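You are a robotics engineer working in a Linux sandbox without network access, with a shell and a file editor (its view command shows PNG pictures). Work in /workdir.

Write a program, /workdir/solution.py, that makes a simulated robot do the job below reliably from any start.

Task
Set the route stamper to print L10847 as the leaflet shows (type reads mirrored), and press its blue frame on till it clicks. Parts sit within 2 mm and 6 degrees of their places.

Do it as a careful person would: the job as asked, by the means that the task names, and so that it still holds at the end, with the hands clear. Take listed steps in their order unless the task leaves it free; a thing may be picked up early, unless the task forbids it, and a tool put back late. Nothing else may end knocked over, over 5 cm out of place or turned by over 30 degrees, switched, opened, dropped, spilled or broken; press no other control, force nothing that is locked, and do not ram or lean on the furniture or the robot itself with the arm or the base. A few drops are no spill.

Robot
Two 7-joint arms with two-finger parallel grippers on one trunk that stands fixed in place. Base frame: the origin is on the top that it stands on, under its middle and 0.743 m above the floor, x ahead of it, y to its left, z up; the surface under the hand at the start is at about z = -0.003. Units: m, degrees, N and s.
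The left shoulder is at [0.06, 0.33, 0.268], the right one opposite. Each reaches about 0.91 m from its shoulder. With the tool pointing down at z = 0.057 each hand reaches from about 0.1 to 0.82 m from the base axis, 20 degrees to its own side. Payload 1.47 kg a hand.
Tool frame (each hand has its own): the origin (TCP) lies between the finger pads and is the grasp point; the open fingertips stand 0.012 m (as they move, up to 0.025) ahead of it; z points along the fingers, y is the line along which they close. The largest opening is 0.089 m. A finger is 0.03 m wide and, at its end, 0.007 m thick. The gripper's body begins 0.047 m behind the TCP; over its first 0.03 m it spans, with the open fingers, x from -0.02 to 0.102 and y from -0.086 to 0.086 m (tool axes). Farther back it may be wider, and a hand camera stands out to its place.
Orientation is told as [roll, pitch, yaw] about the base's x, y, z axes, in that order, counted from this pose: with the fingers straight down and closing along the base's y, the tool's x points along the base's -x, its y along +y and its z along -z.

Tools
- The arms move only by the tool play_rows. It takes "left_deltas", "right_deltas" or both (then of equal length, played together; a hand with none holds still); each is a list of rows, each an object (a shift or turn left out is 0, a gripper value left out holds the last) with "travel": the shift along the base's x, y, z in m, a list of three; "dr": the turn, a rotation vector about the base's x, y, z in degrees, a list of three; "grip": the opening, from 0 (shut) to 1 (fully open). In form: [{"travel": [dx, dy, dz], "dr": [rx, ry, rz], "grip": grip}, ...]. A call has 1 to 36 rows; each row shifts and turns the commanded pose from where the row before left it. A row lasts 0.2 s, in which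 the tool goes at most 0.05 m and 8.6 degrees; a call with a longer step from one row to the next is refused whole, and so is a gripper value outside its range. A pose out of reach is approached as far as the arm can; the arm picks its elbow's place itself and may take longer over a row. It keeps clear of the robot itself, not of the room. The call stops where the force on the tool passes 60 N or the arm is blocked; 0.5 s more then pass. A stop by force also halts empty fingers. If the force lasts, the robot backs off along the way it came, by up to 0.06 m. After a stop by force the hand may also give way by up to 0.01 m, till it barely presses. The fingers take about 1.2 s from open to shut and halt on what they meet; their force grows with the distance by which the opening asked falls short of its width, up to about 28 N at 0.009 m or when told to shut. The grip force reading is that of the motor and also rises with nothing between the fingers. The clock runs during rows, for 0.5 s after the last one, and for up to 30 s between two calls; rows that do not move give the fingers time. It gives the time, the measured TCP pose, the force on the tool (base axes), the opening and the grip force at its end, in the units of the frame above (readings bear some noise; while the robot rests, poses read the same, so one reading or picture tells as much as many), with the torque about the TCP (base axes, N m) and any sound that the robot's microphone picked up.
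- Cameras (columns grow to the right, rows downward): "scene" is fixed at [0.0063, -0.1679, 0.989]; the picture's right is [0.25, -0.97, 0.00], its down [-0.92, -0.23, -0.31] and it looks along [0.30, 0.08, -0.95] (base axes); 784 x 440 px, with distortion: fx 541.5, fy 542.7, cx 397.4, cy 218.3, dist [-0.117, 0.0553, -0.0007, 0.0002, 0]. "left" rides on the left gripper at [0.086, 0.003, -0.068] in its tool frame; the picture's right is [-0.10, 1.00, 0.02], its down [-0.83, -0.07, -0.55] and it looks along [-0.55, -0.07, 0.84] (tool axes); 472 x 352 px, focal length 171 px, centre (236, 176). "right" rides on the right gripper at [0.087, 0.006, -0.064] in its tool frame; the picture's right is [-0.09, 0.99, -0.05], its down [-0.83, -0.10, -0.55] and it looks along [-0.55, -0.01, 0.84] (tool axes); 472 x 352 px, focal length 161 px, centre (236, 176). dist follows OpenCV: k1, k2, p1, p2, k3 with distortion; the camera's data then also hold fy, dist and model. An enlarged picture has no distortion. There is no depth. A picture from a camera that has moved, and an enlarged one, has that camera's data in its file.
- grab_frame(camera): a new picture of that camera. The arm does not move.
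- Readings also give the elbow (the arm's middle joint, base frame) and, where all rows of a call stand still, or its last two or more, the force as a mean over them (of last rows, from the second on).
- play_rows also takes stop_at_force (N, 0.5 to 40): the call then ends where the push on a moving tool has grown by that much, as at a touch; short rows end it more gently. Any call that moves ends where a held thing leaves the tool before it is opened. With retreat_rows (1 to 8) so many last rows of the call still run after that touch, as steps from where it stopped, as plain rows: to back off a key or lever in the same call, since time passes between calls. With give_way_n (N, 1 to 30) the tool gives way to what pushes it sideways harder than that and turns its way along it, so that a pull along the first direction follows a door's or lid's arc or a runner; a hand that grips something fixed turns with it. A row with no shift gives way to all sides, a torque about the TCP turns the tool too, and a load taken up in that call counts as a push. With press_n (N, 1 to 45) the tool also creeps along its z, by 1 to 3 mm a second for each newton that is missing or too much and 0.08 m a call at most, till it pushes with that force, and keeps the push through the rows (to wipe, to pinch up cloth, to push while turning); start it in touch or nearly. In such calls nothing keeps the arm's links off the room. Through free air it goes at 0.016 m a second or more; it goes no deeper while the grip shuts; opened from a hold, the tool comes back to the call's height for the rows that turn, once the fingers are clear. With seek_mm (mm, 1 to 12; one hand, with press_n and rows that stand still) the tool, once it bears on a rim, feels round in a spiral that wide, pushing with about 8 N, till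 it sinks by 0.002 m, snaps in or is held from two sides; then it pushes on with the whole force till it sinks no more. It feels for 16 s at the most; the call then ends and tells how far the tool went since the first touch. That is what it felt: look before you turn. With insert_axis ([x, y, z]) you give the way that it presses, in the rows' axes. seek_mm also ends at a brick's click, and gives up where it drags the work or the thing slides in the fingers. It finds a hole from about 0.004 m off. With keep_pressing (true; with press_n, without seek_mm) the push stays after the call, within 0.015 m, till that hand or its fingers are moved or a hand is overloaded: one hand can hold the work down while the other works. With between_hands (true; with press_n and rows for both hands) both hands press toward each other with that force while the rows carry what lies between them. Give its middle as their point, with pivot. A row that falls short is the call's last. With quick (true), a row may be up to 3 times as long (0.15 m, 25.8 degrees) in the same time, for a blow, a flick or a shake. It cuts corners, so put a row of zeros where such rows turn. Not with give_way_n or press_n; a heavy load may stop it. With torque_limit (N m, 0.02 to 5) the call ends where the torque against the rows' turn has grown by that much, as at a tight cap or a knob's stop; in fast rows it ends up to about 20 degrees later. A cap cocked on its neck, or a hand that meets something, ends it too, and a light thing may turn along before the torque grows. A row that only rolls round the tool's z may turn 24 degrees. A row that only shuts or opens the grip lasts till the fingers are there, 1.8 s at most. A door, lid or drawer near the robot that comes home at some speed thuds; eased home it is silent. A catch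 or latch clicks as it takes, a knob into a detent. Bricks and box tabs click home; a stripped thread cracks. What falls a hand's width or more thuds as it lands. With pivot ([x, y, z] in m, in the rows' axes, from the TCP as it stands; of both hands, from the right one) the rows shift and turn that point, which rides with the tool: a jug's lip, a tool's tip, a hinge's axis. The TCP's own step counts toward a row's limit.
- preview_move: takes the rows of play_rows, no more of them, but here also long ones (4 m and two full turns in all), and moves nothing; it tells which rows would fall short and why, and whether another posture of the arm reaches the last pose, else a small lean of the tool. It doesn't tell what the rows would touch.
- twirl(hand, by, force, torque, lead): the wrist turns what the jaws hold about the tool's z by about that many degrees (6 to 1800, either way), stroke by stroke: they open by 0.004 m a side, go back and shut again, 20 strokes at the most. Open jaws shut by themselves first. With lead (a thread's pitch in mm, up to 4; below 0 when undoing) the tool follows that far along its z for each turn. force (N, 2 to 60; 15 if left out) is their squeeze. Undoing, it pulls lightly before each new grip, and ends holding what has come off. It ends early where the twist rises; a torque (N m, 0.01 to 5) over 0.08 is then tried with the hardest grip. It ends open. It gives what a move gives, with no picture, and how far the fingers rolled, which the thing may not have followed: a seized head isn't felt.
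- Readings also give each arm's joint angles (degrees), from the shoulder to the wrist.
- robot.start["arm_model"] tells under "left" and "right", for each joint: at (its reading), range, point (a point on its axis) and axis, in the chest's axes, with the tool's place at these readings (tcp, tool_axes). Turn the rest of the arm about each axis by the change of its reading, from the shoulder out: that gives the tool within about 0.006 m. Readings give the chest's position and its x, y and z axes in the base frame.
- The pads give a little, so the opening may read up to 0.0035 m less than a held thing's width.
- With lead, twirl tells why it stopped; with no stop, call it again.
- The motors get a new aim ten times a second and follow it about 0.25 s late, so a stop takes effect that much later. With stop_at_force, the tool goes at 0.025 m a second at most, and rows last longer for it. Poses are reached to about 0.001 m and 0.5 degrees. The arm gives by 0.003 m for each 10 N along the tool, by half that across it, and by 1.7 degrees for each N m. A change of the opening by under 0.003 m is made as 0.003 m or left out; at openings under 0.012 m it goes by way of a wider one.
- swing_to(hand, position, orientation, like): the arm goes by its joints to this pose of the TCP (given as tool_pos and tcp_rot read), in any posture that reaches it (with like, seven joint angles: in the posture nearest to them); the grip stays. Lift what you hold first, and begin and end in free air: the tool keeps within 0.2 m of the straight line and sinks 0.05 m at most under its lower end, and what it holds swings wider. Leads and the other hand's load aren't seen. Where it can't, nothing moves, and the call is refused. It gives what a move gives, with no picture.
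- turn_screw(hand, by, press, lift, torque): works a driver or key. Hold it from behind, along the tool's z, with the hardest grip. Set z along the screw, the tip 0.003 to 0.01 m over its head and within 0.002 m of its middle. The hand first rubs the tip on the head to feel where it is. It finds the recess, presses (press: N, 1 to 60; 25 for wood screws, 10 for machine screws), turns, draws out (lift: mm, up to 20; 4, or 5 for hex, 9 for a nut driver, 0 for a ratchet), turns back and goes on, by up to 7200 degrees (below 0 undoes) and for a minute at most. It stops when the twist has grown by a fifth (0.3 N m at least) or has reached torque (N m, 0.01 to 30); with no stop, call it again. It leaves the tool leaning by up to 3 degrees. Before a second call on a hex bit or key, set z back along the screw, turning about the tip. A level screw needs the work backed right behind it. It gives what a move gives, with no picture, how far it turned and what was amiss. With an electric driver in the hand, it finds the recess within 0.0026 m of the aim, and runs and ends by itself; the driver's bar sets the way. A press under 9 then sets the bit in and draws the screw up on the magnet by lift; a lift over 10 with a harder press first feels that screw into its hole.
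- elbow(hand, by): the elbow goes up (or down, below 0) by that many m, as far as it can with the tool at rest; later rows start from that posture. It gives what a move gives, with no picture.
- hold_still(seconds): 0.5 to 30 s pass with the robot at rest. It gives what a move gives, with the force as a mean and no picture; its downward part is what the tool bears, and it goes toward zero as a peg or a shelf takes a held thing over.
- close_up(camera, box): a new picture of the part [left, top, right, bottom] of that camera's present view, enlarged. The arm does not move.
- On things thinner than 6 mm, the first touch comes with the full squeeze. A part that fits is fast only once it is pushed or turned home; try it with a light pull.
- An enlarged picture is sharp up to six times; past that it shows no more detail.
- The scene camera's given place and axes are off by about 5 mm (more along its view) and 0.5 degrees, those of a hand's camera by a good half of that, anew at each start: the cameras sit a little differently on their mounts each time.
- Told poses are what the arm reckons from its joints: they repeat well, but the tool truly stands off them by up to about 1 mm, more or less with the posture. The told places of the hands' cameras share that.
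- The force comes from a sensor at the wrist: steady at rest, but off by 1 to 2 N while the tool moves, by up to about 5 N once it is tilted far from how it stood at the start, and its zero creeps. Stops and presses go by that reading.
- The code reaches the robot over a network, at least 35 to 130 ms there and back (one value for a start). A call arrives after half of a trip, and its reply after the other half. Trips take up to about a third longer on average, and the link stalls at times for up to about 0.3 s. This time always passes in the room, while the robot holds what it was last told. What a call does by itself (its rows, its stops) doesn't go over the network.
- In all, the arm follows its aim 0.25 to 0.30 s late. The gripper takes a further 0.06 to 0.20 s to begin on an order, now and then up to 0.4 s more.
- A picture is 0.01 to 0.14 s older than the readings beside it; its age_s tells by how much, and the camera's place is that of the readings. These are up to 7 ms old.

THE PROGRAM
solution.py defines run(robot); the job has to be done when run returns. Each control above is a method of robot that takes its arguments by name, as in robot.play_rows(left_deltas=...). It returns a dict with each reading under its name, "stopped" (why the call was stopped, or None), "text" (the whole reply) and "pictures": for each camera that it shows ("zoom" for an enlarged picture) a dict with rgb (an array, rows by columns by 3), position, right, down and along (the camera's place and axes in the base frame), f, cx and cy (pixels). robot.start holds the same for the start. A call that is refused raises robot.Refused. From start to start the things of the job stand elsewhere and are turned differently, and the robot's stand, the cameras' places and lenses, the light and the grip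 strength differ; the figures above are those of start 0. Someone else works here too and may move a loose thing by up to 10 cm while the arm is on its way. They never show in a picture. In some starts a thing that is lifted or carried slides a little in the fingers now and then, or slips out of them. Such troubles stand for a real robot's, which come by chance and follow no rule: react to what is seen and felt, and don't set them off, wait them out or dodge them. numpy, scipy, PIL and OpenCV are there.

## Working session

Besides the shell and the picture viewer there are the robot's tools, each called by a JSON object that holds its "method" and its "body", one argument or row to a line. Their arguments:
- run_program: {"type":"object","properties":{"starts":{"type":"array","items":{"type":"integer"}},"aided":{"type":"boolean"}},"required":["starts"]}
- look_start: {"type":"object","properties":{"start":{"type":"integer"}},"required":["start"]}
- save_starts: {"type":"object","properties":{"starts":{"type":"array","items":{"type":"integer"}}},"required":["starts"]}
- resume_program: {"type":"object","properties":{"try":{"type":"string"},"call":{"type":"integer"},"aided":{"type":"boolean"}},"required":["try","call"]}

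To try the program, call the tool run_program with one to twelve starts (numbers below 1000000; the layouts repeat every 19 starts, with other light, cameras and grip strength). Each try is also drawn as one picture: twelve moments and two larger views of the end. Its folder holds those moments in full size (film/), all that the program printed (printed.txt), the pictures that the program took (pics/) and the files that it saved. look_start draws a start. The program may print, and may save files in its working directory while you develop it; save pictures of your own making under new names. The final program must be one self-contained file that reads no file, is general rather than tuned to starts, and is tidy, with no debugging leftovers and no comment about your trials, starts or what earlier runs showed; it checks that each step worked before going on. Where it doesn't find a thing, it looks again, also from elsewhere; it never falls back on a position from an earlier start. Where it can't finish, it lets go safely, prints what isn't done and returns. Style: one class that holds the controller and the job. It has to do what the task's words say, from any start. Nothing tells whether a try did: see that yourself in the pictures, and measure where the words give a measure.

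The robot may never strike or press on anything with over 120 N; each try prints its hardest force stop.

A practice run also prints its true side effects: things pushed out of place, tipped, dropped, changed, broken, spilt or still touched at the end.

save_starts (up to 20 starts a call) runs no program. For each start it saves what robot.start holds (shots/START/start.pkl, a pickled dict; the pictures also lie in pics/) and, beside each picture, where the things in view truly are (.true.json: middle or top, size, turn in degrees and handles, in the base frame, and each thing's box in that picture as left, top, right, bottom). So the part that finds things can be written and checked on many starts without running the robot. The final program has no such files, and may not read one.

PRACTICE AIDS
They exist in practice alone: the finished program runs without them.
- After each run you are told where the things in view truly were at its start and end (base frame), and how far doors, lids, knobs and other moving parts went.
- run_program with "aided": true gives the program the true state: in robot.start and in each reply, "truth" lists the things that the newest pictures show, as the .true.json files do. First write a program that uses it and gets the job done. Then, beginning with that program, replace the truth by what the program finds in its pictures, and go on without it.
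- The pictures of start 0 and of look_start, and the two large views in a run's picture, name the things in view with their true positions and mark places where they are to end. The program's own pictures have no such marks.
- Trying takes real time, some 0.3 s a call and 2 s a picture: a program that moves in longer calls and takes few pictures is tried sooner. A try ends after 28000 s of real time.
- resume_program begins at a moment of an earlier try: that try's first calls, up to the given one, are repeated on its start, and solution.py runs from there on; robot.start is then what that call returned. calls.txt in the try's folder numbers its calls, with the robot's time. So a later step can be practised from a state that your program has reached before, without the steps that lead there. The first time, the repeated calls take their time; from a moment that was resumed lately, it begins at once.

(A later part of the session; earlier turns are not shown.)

{"method": "run_program", "body": {
  "starts": [115,116,127,128,129,134],
  "aided": true
}}

```text
start 115: the program ran to its end; ended at 334 s after 364 calls; force stops 0; side effects: none; picture: runs/035_start115/film.png
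truly, at the start (base frame, m): route stamper body middle [0.218, -0.18, 0.023], turned 2.0 degrees; figure four type block middle [0.266, 0.131, 0.023], turned -63.0 degrees; figure zero type block middle [0.201, 0.117, 0.023], turned -178.0 degrees; figure seven type block middle [0.357, 0.116, 0.023], turned -137.0 degrees; figure one type block middle [0.196, 0.17, 0.019], turned -11.0 degrees; letter l type block middle [0.314, 0.143, 0.023], turned -93.0 degrees; figure eight type block middle [0.348, -0.018, 0.023], turned 27.0 degrees; blue locking frame middle [0.236, -0.411, 0.017], turned 163.0 degrees; route stamper leaflet middle [0.512, -0.172, 0.131], turned -91.0 degrees; figure three type block middle [0.353, 0.071, 0.023], turned -87.0 degrees; figure six type block middle [0.284, 0.009, 0.023], turned -90.0 degrees; type board middle [0.281, 0.066, 0.003], turned -87.0 degrees; letter h type block middle [0.209, 0.062, 0.023], turned -87.0 degrees; frame rest middle [0.22, -0.422, 0.007], turned -90.0 degrees
truly, at the end (base frame, m): route stamper body middle [0.218, -0.177, 0.023], turned 2.0 degrees; figure four type block middle [0.254, -0.176, 0.041], turned -178.0 degrees; figure zero type block middle [0.206, -0.178, 0.041], turned -178.0 degrees; figure seven type block middle [0.278, -0.175, 0.041], turned -178.0 degrees; figure one type block middle [0.182, -0.179, 0.041], turned 2.0 degrees; letter l type block middle [0.158, -0.18, 0.041], turned -178.0 degrees; figure eight type block middle [0.23, -0.177, 0.041], turned -178.0 degrees; blue locking frame middle [0.218, -0.177, 0.045], turned -178.0 degrees; figure six type block middle [0.284, 0.009, 0.023], turned -90.0 degrees; letter h type block middle [0.209, 0.062, 0.023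], turned -87.0 degrees; frame rest middle [0.22, -0.422, 0.007], turned -90.0 degrees; route stamper leaflet middle [0.512, -0.172, 0.131], turned -91.0 degrees; type board middle [0.281, 0.066, 0.003], turned -87.0 degrees; figure three type block middle [0.353, 0.071, 0.023], turned -87.0 degrees
The stamper is set to print L10847 and its frame has clicked on.

start 116: the program ran to its end; ended at 323 s after 340 calls; force stops 0; side effects: none; picture: runs/035_start116/film.png
truly, at the start (base frame, m): route stamper body middle [0.229, -0.151, 0.014], turned -92.0 degrees; figure four type block middle [0.241, 0.161, 0.015], turned 180.0 degrees; figure zero type block middle [0.183, 0.102, 0.015], turned -40.0 degrees; figure seven type block middle [0.338, 0.168, 0.015], turned -1.0 degrees; figure one type block middle [0.262, 0.18, 0.015], turned -8.0 degrees; letter l type block middle [0.318, -0.001, 0.015], turned 117.0 degrees; figure eight type block middle [0.365, 0.014, 0.015], turned -51.0 degrees; blue locking frame middle [0.203, -0.382, 0.012], turned -101.0 degrees; route stamper leaflet middle [0.498, -0.146, 0.125], turned -96.0 degrees; figure three type block middle [0.355, 0.081, 0.015], turned -99.0 degrees; type board middle [0.286, 0.092, -0.004], turned -99.0 degrees; figure six type block middle [0.277, 0.033, 0.015], turned -102.0 degrees; letter h type block middle [0.218, 0.102, 0.015], turned -99.0 degrees; frame rest middle [0.203, -0.382, 0.0], turned -101.0 degrees
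truly, at the end (base frame, m): route stamper body middle [0.23, -0.15, 0.014], turned -93.0 degrees; figure four type block middle [0.231, -0.118, 0.03], turned -93.0 degrees; figure zero type block middle [0.229, -0.161, 0.03], turned -93.0 degrees; figure seven type block middle [0.232, -0.096, 0.03], turned -92.0 degrees; figure one type block middle [0.228, -0.183, 0.03], turned 87.0 degrees; letter l type block middle [0.227, -0.205, 0.03], turned -93.0 degrees; figure eight type block middle [0.23, -0.139, 0.03], turned -93.0 degrees; blue locking frame middle [0.23, -0.15, 0.034], turned 88.0 degrees; figure six type block middle [0.277, 0.033, 0.015], turned -102.0 degrees; route stamper leaflet middle [0.498, -0.146, 0.125], turned -96.0 degrees; frame rest middle [0.203, -0.382, 0.0], turned -101.0 degrees; letter h type block middle [0.218, 0.102, 0.015], turned -99.0 degrees; type board middle [0.286, 0.092, -0.004], turned -99.0 degrees; figure three type block middle [0.355, 0.081, 0.015], turned -99.0 degrees
Setback with the frame: the fingers met something.
The stamper is set to print L10847 and its frame has clicked on.

start 127: the program ran to its end; ended at 424 s after 453 calls; force stops 0; side effects: none; picture: runs/035_start127/film.png
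truly, at the start (base frame, m): route stamper body middle [0.262, 0.014, 0.013], turned -123.0 degrees; figure four type block middle [0.267, 0.379, 0.013], turned 36.0 degrees; figure zero type block middle [0.366, 0.29, 0.013], turned 179.0 degrees; figure seven type block middle [0.437, 0.347, 0.013], turned -91.0 degrees; figure one type block middle [0.258, 0.224, 0.013], turned 180.0 degrees; letter l type block middle [0.418, 0.202, 0.013], turned -70.0 degrees; figure eight type block middle [0.342, 0.165, 0.005], turned 83.0 degrees; route stamper leaflet middle [0.569, 0.096, 0.123], turned -97.0 degrees; figure three type block middle [0.435, 0.276, 0.013], turned -100.0 degrees; letter h type block middle [0.288, 0.302, 0.013], turned -100.0 degrees; type board middle [0.362, 0.289, -0.005], turned -100.0 degrees; figure six type block middle [0.352, 0.233, 0.013], turned -103.0 degrees
truly, at the end (base frame, m): route stamper body middle [0.263, 0.013, 0.013], turned -123.0 degrees; figure four type block middle [0.28, 0.041, 0.028], turned -123.0 degrees; figure zero type block middle [0.257, 0.004, 0.028], turned -123.0 degrees; figure seven type block middle [0.292, 0.058, 0.028], turned -123.0 degrees; figure one type block middle [0.245, -0.014, 0.028], turned -123.0 degrees; letter l type block middle [0.233, -0.032, 0.028], turned -123.0 degrees; figure eight type block middle [0.268, 0.022, 0.028], turned -123.0 degrees; blue locking frame middle [0.263, 0.013, 0.032], turned 57.0 degrees; frame rest middle [0.228, -0.198, -0.001], turned -117.0 degrees; figure six type block middle [0.352, 0.233, 0.013], turned -103.0 degrees; route stamper leaflet middle [0.569, 0.096, 0.123], turned -97.0 degrees; letter h type block middle [0.288, 0.302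, 0.013], turned -100.0 degrees; type board middle [0.362, 0.289, -0.005], turned -100.0 degrees; figure three type block middle [0.435, 0.276, 0.013], turned -100.0 degrees
Setback with block 1: it slipped out of the fingers.
Setback with block 1: it is not where it was seen.
The stamper is set to print L10847 and its frame has clicked on.

start 128: the program ran to its end; ended at 618 s after 726 calls; force stops 0; side effects: none; picture: runs/035_start128/film.png
truly, at the start (base frame, m): route stamper body middle [0.305, -0.09, 0.018], turned -3.0 degrees; figure four type block middle [0.234, 0.17, 0.015], turned 60.0 degrees; figure zero type block middle [0.361, 0.176, 0.019], turned 47.0 degrees; figure seven type block middle [0.411, 0.015, 0.019], turned -69.0 degrees; figure one type block middle [0.435, 0.176, 0.019], turned -154.0 degrees; letter l type block middle [0.297, 0.029, 0.019], turned 85.0 degrees; figure eight type block middle [0.26, 0.063, 0.019], turned -56.0 degrees; blue locking frame middle [0.232, -0.359, 0.016], turned -115.0 degrees; figure three type block middle [0.424, 0.098, 0.019], turned -92.0 degrees; route stamper leaflet middle [0.562, -0.201, 0.127], turned -99.0 degrees; type board middle [0.354, 0.101, -0.001], turned -92.0 degrees; letter h type block middle [0.284, 0.103, 0.019], turned -92.0 degrees; figure six type block middle [0.352, 0.041, 0.019], turned -95.0 degrees; frame rest middle [0.232, -0.359, 0.003], turned -115.0 degrees
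truly, at the end (base frame, m): route stamper body middle [0.307, -0.09, 0.018], turned -3.0 degrees; figure four type block middle [0.272, -0.088, 0.036], turned -3.0 degrees; figure zero type block middle [0.319, -0.091, 0.036], turned -3.0 degrees; figure seven type block middle [0.249, -0.088, 0.036], turned -3.0 degrees; figure one type block middle [0.343, -0.092, 0.036], turned -3.0 degrees; letter l type block middle [0.366, -0.093, 0.036], turned -3.0 degrees; figure eight type block middle [0.295, -0.09, 0.036], turned -3.0 degrees; blue locking frame middle [0.307, -0.09, 0.039], turned 177.0 degrees; figure six type block middle [0.352, 0.041, 0.019], turned -95.0 degrees; letter h type block middle [0.284, 0.103, 0.019], turned -92.0 degrees; type board middle [0.354, 0.101, -0.001], turned -92.0 degrees; figure three type block middle [0.424, 0.098, 0.019], turned -92.0 degrees; route stamper leaflet middle [0.562, -0.201, 0.127], turned -99.0 degrees; frame rest middle [0.232, -0.359, 0.003], turned -115.0 degrees
Setback with block 0: it is not where it was seen.
Setback with block 7: it slipped out of the fingers.
Setback with block 7: it is not where it was seen.
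Setback with block 7: the arm does not get there.
The stamper is set to print L10847 and its frame has clicked on.

start 129: the program ran to its end; ended at 289 s after 317 calls; force stops 0; side effects: none; picture: runs/035_start129/film.png
truly, at the start (base frame, m): route stamper body middle [0.235, -0.123, 0.015], turned -121.0 degrees; figure four type block middle [0.129, -0.031, 0.008], turned -81.0 degrees; figure zero type block middle [0.25, 0.002, 0.016], turned 81.0 degrees; figure seven type block middle [0.269, 0.114, 0.016], turned 148.0 degrees; figure one type block middle [0.195, 0.139, 0.016], turned 124.0 degrees; letter l type block middle [0.238, 0.068, 0.016], turned -149.0 degrees; figure eight type block middle [0.366, 0.144, 0.008], turned 42.0 degrees; blue locking frame middle [0.239, -0.36, 0.014], turned 135.0 degrees; route stamper leaflet middle [0.495, -0.116, 0.125], turned -87.0 degrees; figure three type block middle [0.315, 0.095, 0.016], turned -79.0 degrees; figure six type block middle [0.26, 0.025, 0.016], turned -82.0 degrees; type board middle [0.249, 0.082, -0.004], turned -79.0 degrees; frame rest middle [0.238, -0.349, 0.001], turned -81.0 degrees; letter h type block middle [0.183, 0.069, 0.016], turned -79.0 degrees
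truly, at the end (base frame, m): route stamper body middle [0.234, -0.123, 0.015], turned -122.0 degrees; figure four type block middle [0.252, -0.095, 0.032], turned -121.0 degrees; figure zero type block middle [0.228, -0.132, 0.032], turned -122.0 degrees; figure seven type block middle [0.263, -0.075, 0.032], turned -121.0 degrees; figure one type block middle [0.216, -0.152, 0.032], turned -121.0 degrees; letter l type block middle [0.205, -0.171, 0.032], turned -122.0 degrees; figure eight type block middle [0.24, -0.113, 0.032], turned -122.0 degrees; blue locking frame middle [0.234, -0.123, 0.036], turned -121.0 degrees; figure six type block middle [0.26, 0.025, 0.016], turned -82.0 degrees; letter h type block middle [0.183, 0.069, 0.016], turned -79.0 degrees; type board middle [0.249, 0.082, -0.004], turned -79.0 degrees; route stamper leaflet middle [0.495, -0.116, 0.125], turned -87.0 degrees; figure three type block middle [0.315, 0.095, 0.016], turned -79.0 degrees; frame rest middle [0.238, -0.349, 0.001], turned -81.0 degrees
The stamper is set to print L10847 and its frame has clicked on.

start 134: the program ran to its end; ended at 387 s after 446 calls; force stops 0; side effects: none; picture: runs/035_start134/film.png
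truly, at the start (base frame, m): route stamper body middle [0.218, -0.18, 0.023], turned 2.0 degrees; figure four type block middle [0.266, 0.131, 0.023], turned -63.0 degrees; figure zero type block middle [0.201, 0.117, 0.023], turned -178.0 degrees; figure seven type block middle [0.357, 0.116, 0.023], turned -137.0 degrees; figure one type block middle [0.199, 0.166, 0.02], turned -13.0 degrees; letter l type block middle [0.314, 0.143, 0.023], turned -93.0 degrees; figure eight type block middle [0.348, -0.018, 0.023], turned 27.0 degrees; blue locking frame middle [0.236, -0.411, 0.017], turned 163.0 degrees; route stamper leaflet middle [0.512, -0.172, 0.131], turned -91.0 degrees; figure three type block middle [0.353, 0.071, 0.023], turned -87.0 degrees; figure six type block middle [0.284, 0.009, 0.023], turned -90.0 degrees; type board middle [0.281, 0.066, 0.003], turned -87.0 degrees; letter h type block middle [0.209, 0.062, 0.023], turned -87.0 degrees; frame rest middle [0.22, -0.422, 0.007], turned -90.0 degrees; small orange t-shirt middle [0.501, -0.565, 0.026], its own corners (two of the hem, then the upper outer ends) [[0.442, -0.593, 0.0], [0.456, -0.588, 0.0], [0.549, -0.683, 0.0], [0.447, -0.507, 0.0]], the middle of its top edge [0.585, -0.609, 0.004], 20% lying open
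truly, at the end (base frame, m): route stamper body middle [0.218, -0.18, 0.023], turned 2.0 degrees; figure four type block middle [0.254, -0.178, 0.041], turned -178.0 degrees; figure zero type block middle [0.206, -0.18, 0.041], turned -178.0 degrees; figure seven type block middle [0.278, -0.177, 0.041], turned -178.0 degrees; figure one type block middle [0.182, -0.181, 0.041], turned 2.0 degrees; letter l type block middle [0.158, -0.182, 0.041], turned -178.0 degrees; figure eight type block middle [0.23, -0.18, 0.041], turned -178.0 degrees; blue locking frame middle [0.218, -0.18, 0.045], turned -178.0 degrees; figure six type block middle [0.284, 0.009, 0.023], turned -90.0 degrees; letter h type block middle [0.209, 0.062, 0.023], turned -87.0 degrees; frame rest middle [0.22, -0.422, 0.007], turned -90.0 degrees; route stamper leaflet middle [0.512, -0.172, 0.131], turned -91.0 degrees; type board middle [0.281, 0.066, 0.003], turned -87.0 degrees; figure three type block middle [0.353, 0.071, 0.023], turned -87.0 degrees
The stamper is set to print L10847 and its frame has clicked on.
```

```bash
cd /workdir && cat src/a_shapes.py src/b_vision.py src/c_arm.py
```

```text
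"""Sets the route stamper to print L10847 and presses its frame on till it clicks.

Each part is found by fitting its edges to enlarged pictures of the hand cameras.
Lengths are in mm and angles in degrees. A pose is a 4x4 matrix, in the base frame
unless said otherwise.
"""
from collections import Counter
from functools import lru_cache
from itertools import product
from types import SimpleNamespace as Record

import cv2
import numpy as np
from numpy.linalg import inv, norm
from scipy.spatial.transform import Rotation

CODE = "L10847"
STEPS = (*CODE, "frame")
SYMMETRIC = ("1", "0", "frame")
HANDS = ("left", "right")

# Proportions of the parts. Their common scale is measured on the body.
LENGTH, WIDTH, BODY_HEIGHT = 172.0, 52.0, 37.7
PITCH, POCKET, PIN_X, PIN_HEIGHT = 22.5, (20.4, 35.5), 77.0, 7.4
FRAME_HEIGHT, WINDOW, HOLE = 8.8, (134.7, 27.5), 3.45
THICKNESS, FOOT, HEAD = 19.0, 34.0, 24.9
FOOT_TOP, HEAD_TOP, TYPE_TOP = 13.3, 27.75, 30.4

# The lowest drawings on the leaning leaflet: across, up from its foot, length, height and skew.
LEAFLET_DRAWINGS = ((-150, 70, 84, 44, 7), (-25, 80, 132, 58, 8), (126, 72, 134, 42, 0))
LEAFLET_LEAN = 25.0

# Colour contrasts, as weights on the logarithms of red, green and blue.
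PLAIN, RED, BLUE, DARK = (0, 0, 0), (1, -1.3, 0.3), (-1, 0, 1), (-0.33, -0.33, -0.33)

UP = np.array([0.0, 0.0, 1.0])
TOOL_DOWN = np.diag([-1.0, 1.0, -1.0, 1.0])
HALF_TURN = np.diag([-1.0, -1.0, 1.0, 1.0])


# ---------------------------------------------------------------- poses

def pose(axes=np.eye(3), origin=(0, 0, 0)):
    T = np.eye(4)
    T[:3, :3], T[:3, 3] = axes, origin
    return T


def shift(x=0.0, y=0.0, z=0.0):
    return pose(origin=(x, y, z))


def turn(x=0.0, y=0.0, z=0.0):
    return pose(cv2.Rodrigues(np.radians([x, y, z]))[0])


def nudged(T, step):
    """T shifted by step[:3] and turned about its own origin by step[3:6], in outer axes."""
    return pose(turn(*step[3:6])[:3, :3] @ T[:3, :3], T[:3, 3] + step[:3])


def apply(T, points):
    return np.asarray(points) @ T[:3, :3].T + T[:3, 3]


def unit(v):
    return v / np.maximum(norm(v, axis=-1, keepdims=True), 1e-9)


def dot(a, b):
    return (a * b).sum(-1)


def turn_between(A, B):
    return Rotation.from_matrix(B[:3, :3] @ A[:3, :3].T).as_rotvec(degrees=True)


def step_between(A, B):
    return np.r_[B[:3, 3] - A[:3, 3], turn_between(A, B)]


def tilt(T):
    return np.degrees(np.arccos(np.clip(T[2, 2], -1, 1)))


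def heading(v):
    return np.degrees(np.arctan2(v[1], v[0]))


def wrapped(angle):
    return (angle + 180) % 360 - 180


def levelled(T):
    """T turned by the shortest way till its z points up."""
    return nudged(T, np.r_[0, 0, 0, unit(np.cross(T[:3, 2], UP)) * tilt(T)])


def squeezed(T, middle):
    """A part's pose in tool axes once the pads have centred it and turned it square to them."""
    axis = T[:3, np.abs(T[1, :3]).argmax()]
    T = nudged(T @ shift(*middle), np.r_[0, 0, 0, np.degrees(np.cross(axis, (0, np.sign(axis[1]), 0)))])
    return shift(y=-T[1, 3]) @ T @ shift(*-middle)


def tool_pose(position, yaw, pitch=0.0):
    return shift(*position) @ turn(z=yaw) @ turn(y=pitch) @ TOOL_DOWN


# ---------------------------------------------------------------- shapes

def rectangle(length, width, x=0.0, y=0.0):
    return np.array([(-1, -1), (1, -1), (1, 1), (-1, 1)]) * (length / 2, width / 2) + (x, y)


def arc(x, y, rx, ry, start, end, count):
    angles = np.radians(np.linspace(start, end, count))
    return np.c_[x + rx * np.cos(angles), y + ry * np.sin(angles)]


def ellipse(x, y, rx, ry, count=16):
    return arc(x, y, rx, ry, 0, 360, count + 1)[:-1]


# The mirrored faces of the type, spares included: the outline, then its holes.
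GLYPHS = {
    "L": [[(6.15, 9.95), (2.3, 9.95), (2.3, -6.15), (-6.15, -6.15), (-6.15, -9.95), (6.15, -9.95)]],
    "1": [rectangle(3.8, 19.9)],
    "0": [ellipse(0, 0, 6.55, 10.05, 32), ellipse(0, 0, 2.75, 6.25, 20)],
    "8": [np.r_[arc(0, 4.2, 6.1, 5.8, -42, 222, 15)[:-1], arc(0, -3.95, 6.45, 6.05, 135, 405, 15)[:-1]],
          ellipse(0, 4.2, 2.2, 2.0, 12), ellipse(0, -3.95, 2.55, 2.2, 12)],
    "4": [[(-4.8, 10), (-4.8, -0.1), (-6.85, -0.1), (-6.85, -3.9), (-4.8, -3.9), (-4.8, -9.95),
           (-1, -9.95), (-1, -3.9), (6.85, -3.9), (6.85, -1.85), (-2.9, 10)],
          [(-1, -0.1), (1.3, -0.1), (-1, 2.7)]],
    "7": [[(-6.65, 9.95), (2.1, -10), (5.55, -8.5), (-0.85, 6.15), (6.65, 6.15), (6.65, 9.95)]],
    "6": [[(-1.8, 9.9), (-4.1, 7.1), (-0.6, 4.2), (1.1, 1.9), (-2.4, 1.7), (-5.2, -0.5), (-6.2, -4.1),
           (-5.1, -7.3), (-2.6, -9.5), (-0.2, -9.9), (3.3, -9), (5.9, -5.3), (6.2, -2.8), (5.1, 2.4),
           (3.4, 5.2), (1, 7.9)], ellipse(0, -3.9, 2.3, 2.2, 10)],
    "3": [[(0.8, 10), (-2.6, 9.2), (-4.8, 6.6), (-5.1, 3.4), (-3.7, 0.6), (-5.1, -1.4), (-5.4, -4),
           (-4.4, -7.3), (-1.8, -9.5), (1.1, -10), (5.4, -8.7), (5.4, -4.4), (1.4, -6.1), (-0.6, -5.8),
           (-1.5, -3.8), (-0.3, -1.9), (2.3, -1.6), (2.3, 2), (-0.5, 2.8), (-1.1, 4.4), (1, 6.1),
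           (4.9, 5), (4.9, 9)]],
    "H": [[(-7.4, 10), (-7.4, -10), (-3.9, -10), (-3.9, -1.9), (3.9, -1.9), (3.9, -10), (7.4, -10),
           (7.4, 10), (3.9, 10), (3.9, 1.9), (-3.9, 1.9), (-3.9, 10)]],
}
RASTER = 6  # cells per mm in the map of a prism's cross-section


def prism(rings, z0, z1, edges="", tone=PLAIN, bevel=0.0):
    """An outline with holes, drawn out along z. edges: those to fit (top, bottom, vertical)."""
    return Record(rings=[np.array(ring, float) for ring in rings], z0=z0, z1=z1,
                  edges=edges, tone=tone, bevel=bevel)


def box(x0, x1, y0, y1, z0, z1):
    return prism([rectangle(x1 - x0, abs(y1 - y0), (x0 + x1) / 2, (y0 + y1) / 2)], z0, z1)


def edge_samples(part, spacing):
    """Rows of: point, direction, the normals of both faces, tone and bevel."""
    def fractions(length):
        count = max(1, int(length / spacing))
        return (np.arange(count) + 1) / (count + 1)

    rows, look = [], (*part.tone, part.bevel)
    for ring in part.rings:
        sides = np.roll(ring, -1, 0) - ring
        along = np.c_[unit(sides), np.zeros(len(ring))]
        out = np.cross(along, UP)
        for i, corner in enumerate(ring):
            for key, z, face in (("t", part.z1, UP), ("b", part.z0, -UP)):
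                if key in part.edges:
                    rows += [(*corner + u * sides[i], z, *along[i], *out[i], *face, *look)
                             for u in fractions(norm(sides[i]))]
            if "v" in part.edges and out[i] @ out[i - 1] < 0.5 and along[i - 1] @ out[i] > 0:
                rows += [(*corner, part.z0 + u * (part.z1 - part.z0), *UP, *out[i], *out[i - 1], *look)
                         for u in fractions(part.z1 - part.z0)]
    return rows


def make_shape(parts, scale=1.0, spacing=1.5):
    """Joins prisms: edge samples for fitting, and a wire of points for clearance tests."""
    samples, wire = [], []
    for part in parts:
        part.rings = [scale * (ring if (cv2.contourArea(np.float32(ring), True) > 0) == (i == 0)
                               else ring[::-1]) for i, ring in enumerate(part.rings)]
        part.z0, part.z1 = scale * part.z0, scale * part.z1
        part.low = np.r_[part.rings[0].min(0), part.z0]
        part.high = np.r_[part.rings[0].max(0), part.z1]
        size = part.high - part.low
        part.section = None
        if sum(map(len, part.rings)) > 4:
            section = np.zeros(np.int32(size[1::-1] * RASTER) + 2, np.uint8)
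            cv2.fillPoly(section, [np.int32((ring - part.low[:2]) * RASTER) for ring in part.rings], 1)
            part.section = cv2.erode(section, np.ones((5, 5), np.uint8)) > 0
        samples += edge_samples(part, spacing)
        for axis, a, b in product(range(3), (0, 1), (0, 1)):
            wire += [part.low + size * np.roll((u, a, b), axis)
                     for u in np.linspace(0, 1, int(np.clip(size[axis] / 3, 2, 20)))]
    wire = np.array(wire)
    middle = (wire.min(0) + wire.max(0)) / 2
    return Record(parts=parts, samples=np.array(samples), wire=wire, middle=middle,
                  radius=norm(wire - middle, axis=1).max())


def part_shapes(scale):
    """Origins: the middle of the body's top, and of the frame's and each block's underside."""
    outline = rectangle(LENGTH, WIDTH)
    pockets = [rectangle(*POCKET, (i - 2.5) * PITCH) for i in range(6)]
    holes = [ellipse(x, 0, HOLE, HOLE) for x in (-PIN_X, PIN_X)]
    shapes = {
        "body": make_shape([prism([outline], -FOOT_TOP, 0, "tbv", DARK, 0.6),
                            prism([outline], -BODY_HEIGHT, -FOOT_TOP, "bv", DARK, 1.5),
                            prism([outline] + pockets, -1, 0, "t", PLAIN, 0.5)], scale, 2.5),
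        "frame": make_shape([prism([outline, rectangle(*WINDOW)] + holes, 0, FRAME_HEIGHT,
                                   "tbv", BLUE, 0.6)], scale, 2.5)}
    edges = shapes["frame"].samples  # its short edges are to count as much as its long ones
    shapes["frame"].samples = np.repeat(edges, np.where(np.abs(edges[:, 4]) > 0.999, 3, 1), axis=0)
    for name, rings in GLYPHS.items():
        shapes[name] = make_shape([
            prism(rings, HEAD_TOP, TYPE_TOP, "tbv", RED),
            prism([rectangle(THICKNESS, HEAD)], FOOT_TOP, HEAD_TOP, "tv", PLAIN, 0.6),
            prism([rectangle(THICKNESS, FOOT)], 0, FOOT_TOP, "tbv", PLAIN, 0.6)], scale)
    return shapes


def tip_reach(opening):
    """How far the fingertips stand ahead of the TCP; the fingers swing on 55 mm links."""
    return np.sqrt(55.0 ** 2 - (opening / 2 - 9.15) ** 2) - 30.5


@lru_cache(maxsize=None)
def hand_shape(opening, whole=True):
    """The hand in tool axes; not whole, it is only what stands before the hand's own camera."""
    tip, half = tip_reach(opening), opening / 2
    parts = [box(-28, 28, -52, 52, -80, -47), box(-62, 45, -52, 52, -280, -80)]
    for side in (-1, 1):
        parts += [box(-15, 15, side * half, side * (half + 7.4), tip - 40, tip),
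                  box(-8, 8, side * (half + 7.4), side * (half + 13), tip - 40, tip - 6),
                  box(-16, 16, side * half, side * (half + 20), tip - 52, tip - 38),
                  box(-16, 16, side * min(half, 12), side * (half + 43), tip - 80, tip - 50)]
    if whole:
        parts.append(box(45, 114, -24, 24, -110, -46))
    return make_shape(parts)


def finger_shape():
    """A fingertip in detail: x across it, y along it from its end, z outward from the pad."""
    def plate(half, start, end):
        corner = arc(half - 3, end - 3, 3, 3, 0, 90, 5)
        return [np.r_[[(-half, start), (half, start)], corner, corner[::-1] * (-1, 1)]]

    shape = make_shape([prism(plate(14.66, -33, -0.3), 0.1, 2.1, "b", DARK),
                        prism(plate(15.0, -13, 0), 2.1, 7.5, "t", DARK),
                        prism([rectangle(2, 2, 13.13, -1.88)], 2.6, 7.0, "v", DARK)], spacing=0.8)
    shape.samples = shape.samples[shape.samples[:, 7] > -0.9]
    return shape


def finger_poses(opening):
    return [turn(z=yaw) @ shift(0, -opening / 2, tip_reach(opening)) @ turn(x=90) for yaw in (0, 180)]


def hidden_by(shape, T, points, eye):
    """Which points the shape at T hides from the eye."""
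    points, eye = apply(inv(T), points), apply(inv(T), eye)
    rays = eye - points + 1e-9
    hidden = np.zeros(len(points), bool)
    near = np.flatnonzero(norm(np.cross(shape.middle - points, unit(rays)), axis=1) < shape.radius)
    points, rays = points[near], rays[near]
    for part in shape.parts if len(near) else ():
        a, b = (part.low + 0.2 - points) / rays, (part.high - 0.2 - points) / rays
        enter, leave = np.minimum(a, b).max(1).clip(0), np.maximum(a, b).min(1).clip(None, 1)
        hit = np.flatnonzero(leave > enter)
        if part.section is not None and len(hit):
            depths = np.linspace(enter[hit], leave[hit], 12)[..., None]
            cells = np.int32((points[hit] + depths * rays[hit] - part.low) * RASTER)
            hit = hit[part.section[cells[..., 1], cells[..., 0]].any(0)]
        hidden[near[hit]] = True
    return hidden


def distance_to(shape, T, points):
    """The least distance of the points from the boxes round the shape's parts; below 0 inside."""
    points = apply(inv(T), points)
    beyond = np.array([np.maximum(part.low - points, points - part.high) for part in shape.parts])
    return (norm(beyond.clip(0), axis=2) + beyond.max(2).clip(None, 0)).min()


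# ---------------------------------------------------------------- pictures

def project(view, points):
    """Pixels of points given in the camera's axes."""
    return points[..., :2] / np.maximum(points[..., 2:], 1e-3) * view.f + view.centre


def pixels_of(view, points):
    return project(view, apply(inv(view.pose), points))


def rays_of(view, pixels):
    flat = (np.atleast_2d(pixels) - view.centre) / view.f
    return unit(np.c_[flat, np.ones(len(flat))]) @ view.pose[:3, :3].T


def point_at_height(view, pixel, z):
    ray = rays_of(view, pixel)[0]
    return view.pose[:3, 3] + ray * (z - view.pose[2, 3]) / min(ray[2], -1e-3)


def pixels_per_mm(view, point):
    return view.f / max(apply(inv(view.pose), point)[2], 20.0)


def in_picture(view, pixels, margin=3):
    return ((pixels > margin) & (pixels < view.size - 1 - margin)).all(-1)


def in_sight(view, points, screens=(), margin=3):
    """Which points lie in the picture, not hidden by the hand, its load or a (shape, pose) screen."""
    seen = in_picture(view, pixels_of(view, points), margin)
    for shape, T in [*view.hand, *view.load, *screens]:
        seen[seen] = ~hidden_by(shape, T, points[seen], view.pose[:3, 3])
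    return seen


def sample(image, pixels):
    pixels = np.float32(pixels.clip(-1e4, 1e4))
    return cv2.remap(image, pixels[..., 0], pixels[..., 1], cv2.INTER_LINEAR,
                     borderMode=cv2.BORDER_REPLICATE)


def ramp(value, low, high):
    return np.clip((value - low) / (high - low), 0, 1)


def shade(rgb, tone):
    return np.log(rgb + 4) @ np.float32(tone)


def blueness(rgb):
    return ramp(shade(rgb, BLUE), 0.2, 0.5)


def darkness(rgb):
    """The pictures are scaled so that the table reads about 100."""
    return ramp(rgb.mean(-1), 75, 50) * (1 - blueness(rgb)) * ramp(shade(rgb, BLUE), -0.9, -0.6)


MAP_CELL = 3.0
MAP_GRID = np.stack(np.meshgrid(np.arange(-60, 720, MAP_CELL), np.arange(-640, 580, MAP_CELL)), -1)


def top_view(view, z):
    """The picture laid onto the level z, and which cells of that map it shows."""
    points = np.dstack([MAP_GRID, np.full(MAP_GRID.shape[:2], z)])
    seen = in_sight(view, points.reshape(-1, 3)).reshape(points.shape[:2])
    return sample(view.image, pixels_of(view, points)), seen


def match_outline(view, feature, z, rings):
    """Poses on the level z where the outline is filled by the feature, the best ones first."""
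    rgb, seen = top_view(view, z)
    evidence, yaws = np.float32((feature(rgb) - 0.3) * seen), range(0, 360, 4)
    half = int(norm(np.vstack(rings), axis=1).max() / MAP_CELL) + 10
    scores = []
< truncated lines 367-394 >
...5))
            score += (ramp(sample(ink, inner) - sample(ink, outer), -0.5, 0.5) * 2 - 1) \
                * in_picture(view, outer)
        score = score.mean(1)
        found.append((score.max(), *places[score.argmax(), :2], yaw))
    return max(found)


# ---------------------------------------------------------------- fitting edges

def visible_edges(view, shape, T, screens):
    """The shape's edge points that the view shows, with their outward pixel normals and tones."""
    point, along, face_a, face_b, tone, bevel = np.split(shape.samples, [3, 6, 9, 12, 15], axis=1)
    sight = unit(apply(inv(T), view.pose[:3, 3]) - point)
    facing_a, facing_b = dot(sight, face_a), dot(sight, face_b)
    outline = facing_a * facing_b < 0
    keep = outline | (~tone.any(1) & (np.minimum(facing_a, facing_b) > 0.15))
    keep[keep] = in_sight(view, apply(T, point[keep]), [(shape, T), *screens])
    corner = face_a + face_b
    out = unit(np.cross(along, sight))
    out *= np.sign(dot(out, corner))[:, None]
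    point = (point + bevel * (np.where(outline[:, None], out, unit(corner)) - corner))[keep]
    pixel, ahead, beside = (pixels_of(view, apply(T, point + 0.1 * step))
                            for step in (0, along[keep], out[keep]))
    normal = unit(ahead - pixel)[:, ::-1] * (1, -1)
    return point, pixel, normal * np.sign(dot(normal, beside - pixel))[:, None], tone[keep]


def find_edges(view, pixel, normal, tone, reach):
    """Along each normal: the offset of the likeliest edge within reach, and how sure it is."""
    stride = max(0.5, reach / 25)
    steps = np.arange(-np.ceil(reach / stride) - 4, np.ceil(reach / stride) + 5) * stride
    line = pixel[:, None] + steps[:, None] * normal[:, None]
    tangent = (normal[:, ::-1] * (1, -1))[:, None]
    profile = np.mean([sample(view.image, line + k * tangent) for k in (-3, -1.5, 0, 1.5, 3)], 0)
    slope = norm(profile[:, 4:-2] - profile[:, 2:-4], axis=2)
    before, here, after = slope[:, :-2], slope[:, 1:-1], slope[:, 2:]
    contrast = dot(np.log(profile[:, :-8] + 4) - np.log(profile[:, 8:] + 4), tone[:, None])
    strength = here * ((here >= before) & (here >= after))
    strength *= np.where(tone.any(1)[:, None], ramp(contrast, 0.05, 0.3), 1)
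    best = np.arange(len(pixel)), np.argmax(strength * np.exp(-(steps[4:-4] / reach) ** 2), 1)
    bend = np.minimum(before[best] - 2 * here[best] + after[best], -1e-6)
    offset = steps[4:-4][best[1]] + stride * np.clip((before[best] - after[best]) / (2 * bend), -1, 1)
    return offset, ramp(strength[best], view.noise, 3 * view.noise)


def fit(sightings, spread, reaches):
    """Finds the parameters x (about 0 +- spread) that lay the shapes' edges onto the pictures'.

    A sighting is (view, shape, place, screens), where place(x) is the shape's pose as that view
    sees it. Edges are sought within each of the reaches (mm) in turn. Gives x and the shares of
    the coloured edges and of all edges that are matched.
    """
    spread = np.array(spread, float)
    x = np.zeros(len(spread))
    for reach in reaches:
        rows = []
        for view, shape, place, screens in sightings:
            T = place(x)
            point, pixel, normal, tone = visible_edges(view, shape, T, screens)
            if len(point) < 8:
                continue
            density = pixels_per_mm(view, apply(T, point.mean(0)))
            offset, sure = find_edges(view, pixel, normal, tone, max(2.0, reach * density))
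            slopes = [dot(pixels_of(view, apply(place(x + step), point)) - pixel, normal) / 1e-3
                      for step in 1e-3 * np.eye(len(x))]
            tolerance = max(0.7, 0.4 * reach * density)
            rows.append(np.c_[offset / tolerance, sure, tone.any(1), np.transpose(slopes) / tolerance])
        if not rows:
            return x, 0.0, 0.0
        rows = np.vstack(rows)
        offset, sure, coloured, slopes = rows[:, 0], rows[:, 1], rows[:, 2], rows[:, 3:]
        step = np.zeros(len(x))
        for softness in (9, 4, 2, 1, 1, 1):
            weight = sure * (1 + coloured) / (1 + (offset - slopes @ step) ** 2 / softness) ** 2
            step = np.linalg.solve(slopes.T @ (slopes * weight[:, None]) + np.diag(spread ** -2),
                                   slopes.T @ (weight * offset) - x / spread ** 2)
        x = x + step
    matched = ramp(sure, 0, 0.3) * ramp(np.abs(offset - slopes @ step), 1.5, 0.5)
    return x, matched @ coloured / max(coloured.sum(), 15), matched.mean()


def fit_pose(views, shape, guess, spread, reaches, screens=()):
    """Refines a pose. The spread is that of shifts and turns along the shape's own axes."""
    def place(x):
        return guess @ shift(*(shape.middle + x[:3])) @ turn(*x[3:]) @ shift(*-shape.middle)

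    x, coloured, matched = fit([(view, shape, place, screens) for view in views], spread, reaches)
    averted = all(shows_face(view, place(x)) < 0.15 for view in views)  # then the outline has to do
    return Record(pose=place(x), coloured=coloured, matched=matched, score=(coloured + 3 * matched) / 4,
                  good=coloured > 0.6 and matched > 0.5 or averted and matched > 0.7)


def best_fit(fits):
    return max(fits, key=lambda found: found.score, default=None)


# ---------------------------------------------------------------- reading the type

RADII = np.linspace(0.1, 2.0, 14)
ANGLES = np.arange(72) * 5.0
POLAR = RADII[:, None, None] * np.c_[np.cos(np.radians(ANGLES)), np.sin(np.radians(ANGLES))]


def red_blobs(view):
    """The patches of a picture that have the colour of the type and stand on a colourless ground."""
    colourless = np.abs(shade(view.image, BLUE)) < 0.5
    red = shade(cv2.GaussianBlur(view.image, (0, 0), 0.6), RED)
    count, labels, stats, centres = cv2.connectedComponentsWithStats(np.uint8(red > 0.33))
    blobs = []
    for i in range(1, count):
        left, top, width, height, area = stats[i]
        if area >= 8 and red[mask := labels == i].max() > 0.45:
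            corners = np.array([(left, top), (left + width, top + height)])
            around = cv2.dilate(np.uint8(mask), np.ones((9, 9), np.uint8)) > mask
            if colourless[around].mean() > 0.5:
                blobs.append(Record(mask=mask, centre=centres[i], area=area, whole=in_picture(view, corners, 1).all()))
    return blobs


def shows_face(view, T):
    """The cosine of the angle at which the view sees the top of a block."""
    return T[:3, 2] @ unit(view.pose[:3, 3] - apply(T, TYPE_TOP * UP))


def silhouette(part, to_pixels, size):
    mask = np.zeros(size[::-1], np.uint8)
    for z in np.linspace(part.z0, part.z1, 6):
        cv2.fillPoly(mask, [np.int32(16 * to_pixels(np.c_[ring, np.full(len(ring), z)]).clip(-1e4, 1e4))
                            for ring in part.rings], 1, shift=4)
    return mask > 0


def signature(mask, points, to_pixels):
    """A patch's middle, its radius, and the spectrum of its rings round that middle."""
    middle = points.mean(0)
    radius = np.sqrt(points.var(0).sum())
    soft = cv2.GaussianBlur(np.float32(mask), (0, 0), 0.05 * np.sqrt(mask.sum()))
    rings = sample(soft, to_pixels(middle + radius * POLAR)) * np.sqrt(RADII)[:, None]
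    return middle, radius, np.fft.rfft(rings / norm(rings))


def facing(direction):
    """Axes whose z is the direction."""
    x = unit(np.cross((0.01, 1, 0), direction))
    return np.c_[x, np.cross(direction, x), direction]


def glyph_gallery(shapes):
    """How each glyph looks from all round."""
    rows = []
    for name, slant in product(GLYPHS, range(0, 73, 12)):
        count = max(1, round(26 * np.sin(np.radians(slant))))
        for azimuth in np.arange(count) * 360 / count:
            axes = facing(-(turn(z=azimuth) @ turn(y=slant))[:3, 2]).T
            part = shapes[name].parts[0]
            mask = silhouette(part, lambda p: (p - part.z1 * UP) @ axes[:2].T * 5 + 80, (160, 160))
            middle, radius, spectrum = signature(mask, np.argwhere(mask)[:, ::-1], lambda p: p)
            centre = part.z1 * UP + (middle - 80) / 5 @ axes[:2]
            rows.append((name, axes, centre, radius / 5, spectrum))
    return Record(**dict(zip(("name", "axes", "centre", "radius", "spectrum"), map(np.array, zip(*rows)))))


def guess_blocks(view, blob, gallery, table):
    """The likeliest (name, pose) of the block whose glyph the blob is."""
    eye, axes = view.pose[:3, 3], facing(rays_of(view, blob.centre)[0])
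    rays = rays_of(view, np.argwhere(blob.mask)[:, ::-1]) @ axes
    middle, radius, spectrum = signature(blob.mask, rays[:, :2] / rays[:, 2:],
                                         lambda p: pixels_of(view, eye + p @ axes[:, :2].T + axes[:, 2]))
    score = np.fft.irfft((spectrum * gallery.spectrum.conj()).sum(1))
    places = eye + (gallery.radius / radius)[:, None] * (axes @ np.r_[middle, 1])
    score -= 0.1 * ramp(np.abs(places[:, 2] - table - 35), 35 + 0.05 * (eye[2] - table), 130)[:, None]
    rolls = np.array([axes @ turn(z=angle)[:3, :3] for angle in ANGLES])
    stance = np.digitize(gallery.axes[:, :, 2] @ rolls[:, 2].T, np.cos(np.radians([9, 22, 38, 75])))
    score -= np.array([0, 0.008, 0.015, 0.03, 0.015])[stance]
    guesses = []
    for name, kind in product(GLYPHS, range(5)):
        own = np.where((gallery.name == name)[:, None] & (stance == kind), score, 0)
        i, k = np.unravel_index(own.argmax(), own.shape)
        if own[i, k] > max(0.8, score.max() - 0.04):
            T = pose(rolls[k] @ gallery.axes[i], places[i])
            guesses.append((own[i, k], name, (T if kind else levelled(T)) @ shift(*-gallery.centre[i])))
    return [guess[1:] for guess in sorted(guesses, key=lambda guess: -guess[0])[:6]]


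def overlap(view, shape, T, blob):
    """How well the glyph of a block at that pose covers the blob."""
    glyph, head = (silhouette(part, lambda p: pixels_of(view, apply(T, p)), view.size) for part in shape.parts[:2])
    if apply(inv(T), view.pose[:3, 3])[2] < shape.parts[1].z1:
        glyph &= ~head
    return (glyph & blob.mask).sum() / (glyph | blob.mask).sum()


# ---------------------------------------------------------------- the arms' kinematics

FOREARM_RADIUS = 85.0  # about the axis of the fifth joint
ELBOW_ROOM = 165.0     # how far an elbow may lean from its shoulder toward the wall beside it


def make_arm(model, chest):
    axes = unit(np.array(model["axis"], float))
    return Record(at=np.radians(model["at"]), limits=np.radians(model["range"]), axes=axes,
                  points=1000 * (np.array(model["point"]) + chest), sense=np.sign(axes[0, 2]),
                  tool=pose(np.transpose(model["tool_axes"]), 1000 * (np.array(model["tcp"]) + chest)),
                  obstacles=[], wallward=[], stops=[])


def forward(arm, joints):
    """For rows of joint angles (radians): the tool's poses, and each joint's point and axis."""
    T = np.tile(np.eye(4), (len(joints), 1, 1))
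    points, axes = [], []
    for point, axis, angle in zip(arm.points, arm.axes, (joints - arm.at).T):
        points.append(T[:, :3, :3] @ point + T[:, :3, 3])
        axes.append(T[:, :3, :3] @ axis)
        T[:, :3, :3] = T[:, :3, :3] @ Rotation.from_rotvec(angle[:, None] * axis).as_matrix()
        T[:, :3, 3] = points[-1] - T[:, :3, :3] @ point
    return T @ arm.tool, np.stack(points, 1), np.stack(axes, 1)


def inverse(arm, goal, seeds):
    """Joint angles for the goal from each seed, its third joint kept, and their room to the limits."""
    joints = np.array(seeds, float)
    for _ in range(25):
        T, points, axes = forward(arm, joints)
        twist = Rotation.from_matrix(goal[:3, :3] @ T[:, :3, :3].transpose(0, 2, 1)).as_rotvec()
        error = np.c_[goal[:3, 3] - T[:, :3, 3], 300 * twist]
        slopes = np.concatenate([np.cross(axes, T[:, None, :3, 3] - points), 300 * axes], 2)
        slopes[:, 2] = 0
        damped = slopes.transpose(0, 2, 1) @ slopes + 10 * np.eye(6)
        step = (slopes @ np.linalg.solve(damped, error[..., None]))[..., 0]
        joints += step / np.maximum(1, np.abs(step).max(1, keepdims=True) / 0.4)
    joints = (joints + 3.1) % (2 * np.pi) - 3.1
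    room = np.minimum(joints - arm.limits[:, 0], arm.limits[:, 1] - joints).min(1)
    return joints, np.where(norm(error, axis=1) < 0.5, room, -1)


def follow(arm, way, joints):
    """Rows of joint angles that take the tool along the way, and their least room to the limits."""
    rows, least = [joints], np.inf
    for goal in way:
        (joints,), (room,) = inverse(arm, goal, rows[-1:])
        rows.append(joints)
        least = min(least, room)
    return np.array(rows), least


def elbow_lean(arm, joints):
    """By what angle the plane of the upper arm and the forearm is off the vertical."""
    return np.degrees(np.arcsin(abs(forward(arm, joints[None])[2][0, 3, 2])))


def link_gaps(arm, joints):
    """For rows of joint angles: the links' room to obstacles, to the wall and to where they were stopped."""
    _, points, axes = forward(arm, joints)
    wrist, along = points[:, 5], axes[:, 4]
    forearms = np.linspace(wrist + along * dot(points[:, 3] - wrist, along)[:, None], wrist, 10, axis=1)
    gaps = [[distance_to(shape, T, line) - FOREARM_RADIUS for line in forearms] for shape, T in arm.obstacles]
    gaps += [ELBOW_ROOM - ((points[:, 2:4] - arm.points[0]) @ way).max(1) for way in arm.wallward]
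    gaps += [norm(points - stop, axis=2)[:, 2:6].mean(1) - 50 for stop in arm.stops]
    return np.min([np.full(len(joints), 1000), *gaps], 0)


def postures(arm, goal, above=None):
    """(cost, joint angles), cheapest first, for the goal or for a pose above it that leads there."""
    azimuth = arm.sense * np.radians(heading(apply(goal, (0, 0, -250)) - arm.points[0]))
    seeds = np.array([(azimuth - swivel, 0.1, swivel, 2.2, roll, bend, 0)
                      for swivel in np.radians([0, 20, -20, 45, -45, 70, -70])
                      for roll, bend in ((0, 0.8), (1.5, 0.5), (-1.5, 0.5))])
    axes = forward(arm, seeds)[0][:, :3, :3]
    seeds[:, 6] = arm.sense * np.arctan2(axes[:, :, 1] @ goal[:3, 0], axes[:, :, 0] @ goal[:3, 0])
    joints, room = inverse(arm, goal, seeds)
    gap = link_gaps(arm, joints)
    points = forward(arm, joints)[1]
    elbow, wrist = points[:, 3], points[:, 5]
    fine = (elbow[:, 2] > 250) & (wrist[:, 2] > 140) & (wrist[:, 0] > 40) & (joints[:, 5] > 0.1)
    if above is not None:
        joints, room_above = inverse(arm, above, joints)
        room, gap = np.minimum(room, room_above), np.minimum(gap, link_gaps(arm, joints))
    outward = np.abs(points[:, 3:6, 1]).max(1) - max(abs(goal[1, 3]), 350)
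    _, _, swivel, fold, roll, _, twist = np.abs(joints).T
    cost = (0.7 * swivel + 3 * (swivel - 0.8).clip(0) + 0.4 * roll + 0.1 * twist + 8 * (0.3 - room).clip(0)
            + outward.clip(0) / 30 + 15 * (1.4 - fold).clip(0) + (40 - gap).clip(0) / 10)
    fine &= (room > 0.04) & (gap > 10) & (joints[:, 5] > 0.1)
    return [(cost[i], joints[i]) for i in np.unique(cost.round(2), return_index=True)[1] if fine[i]]
```

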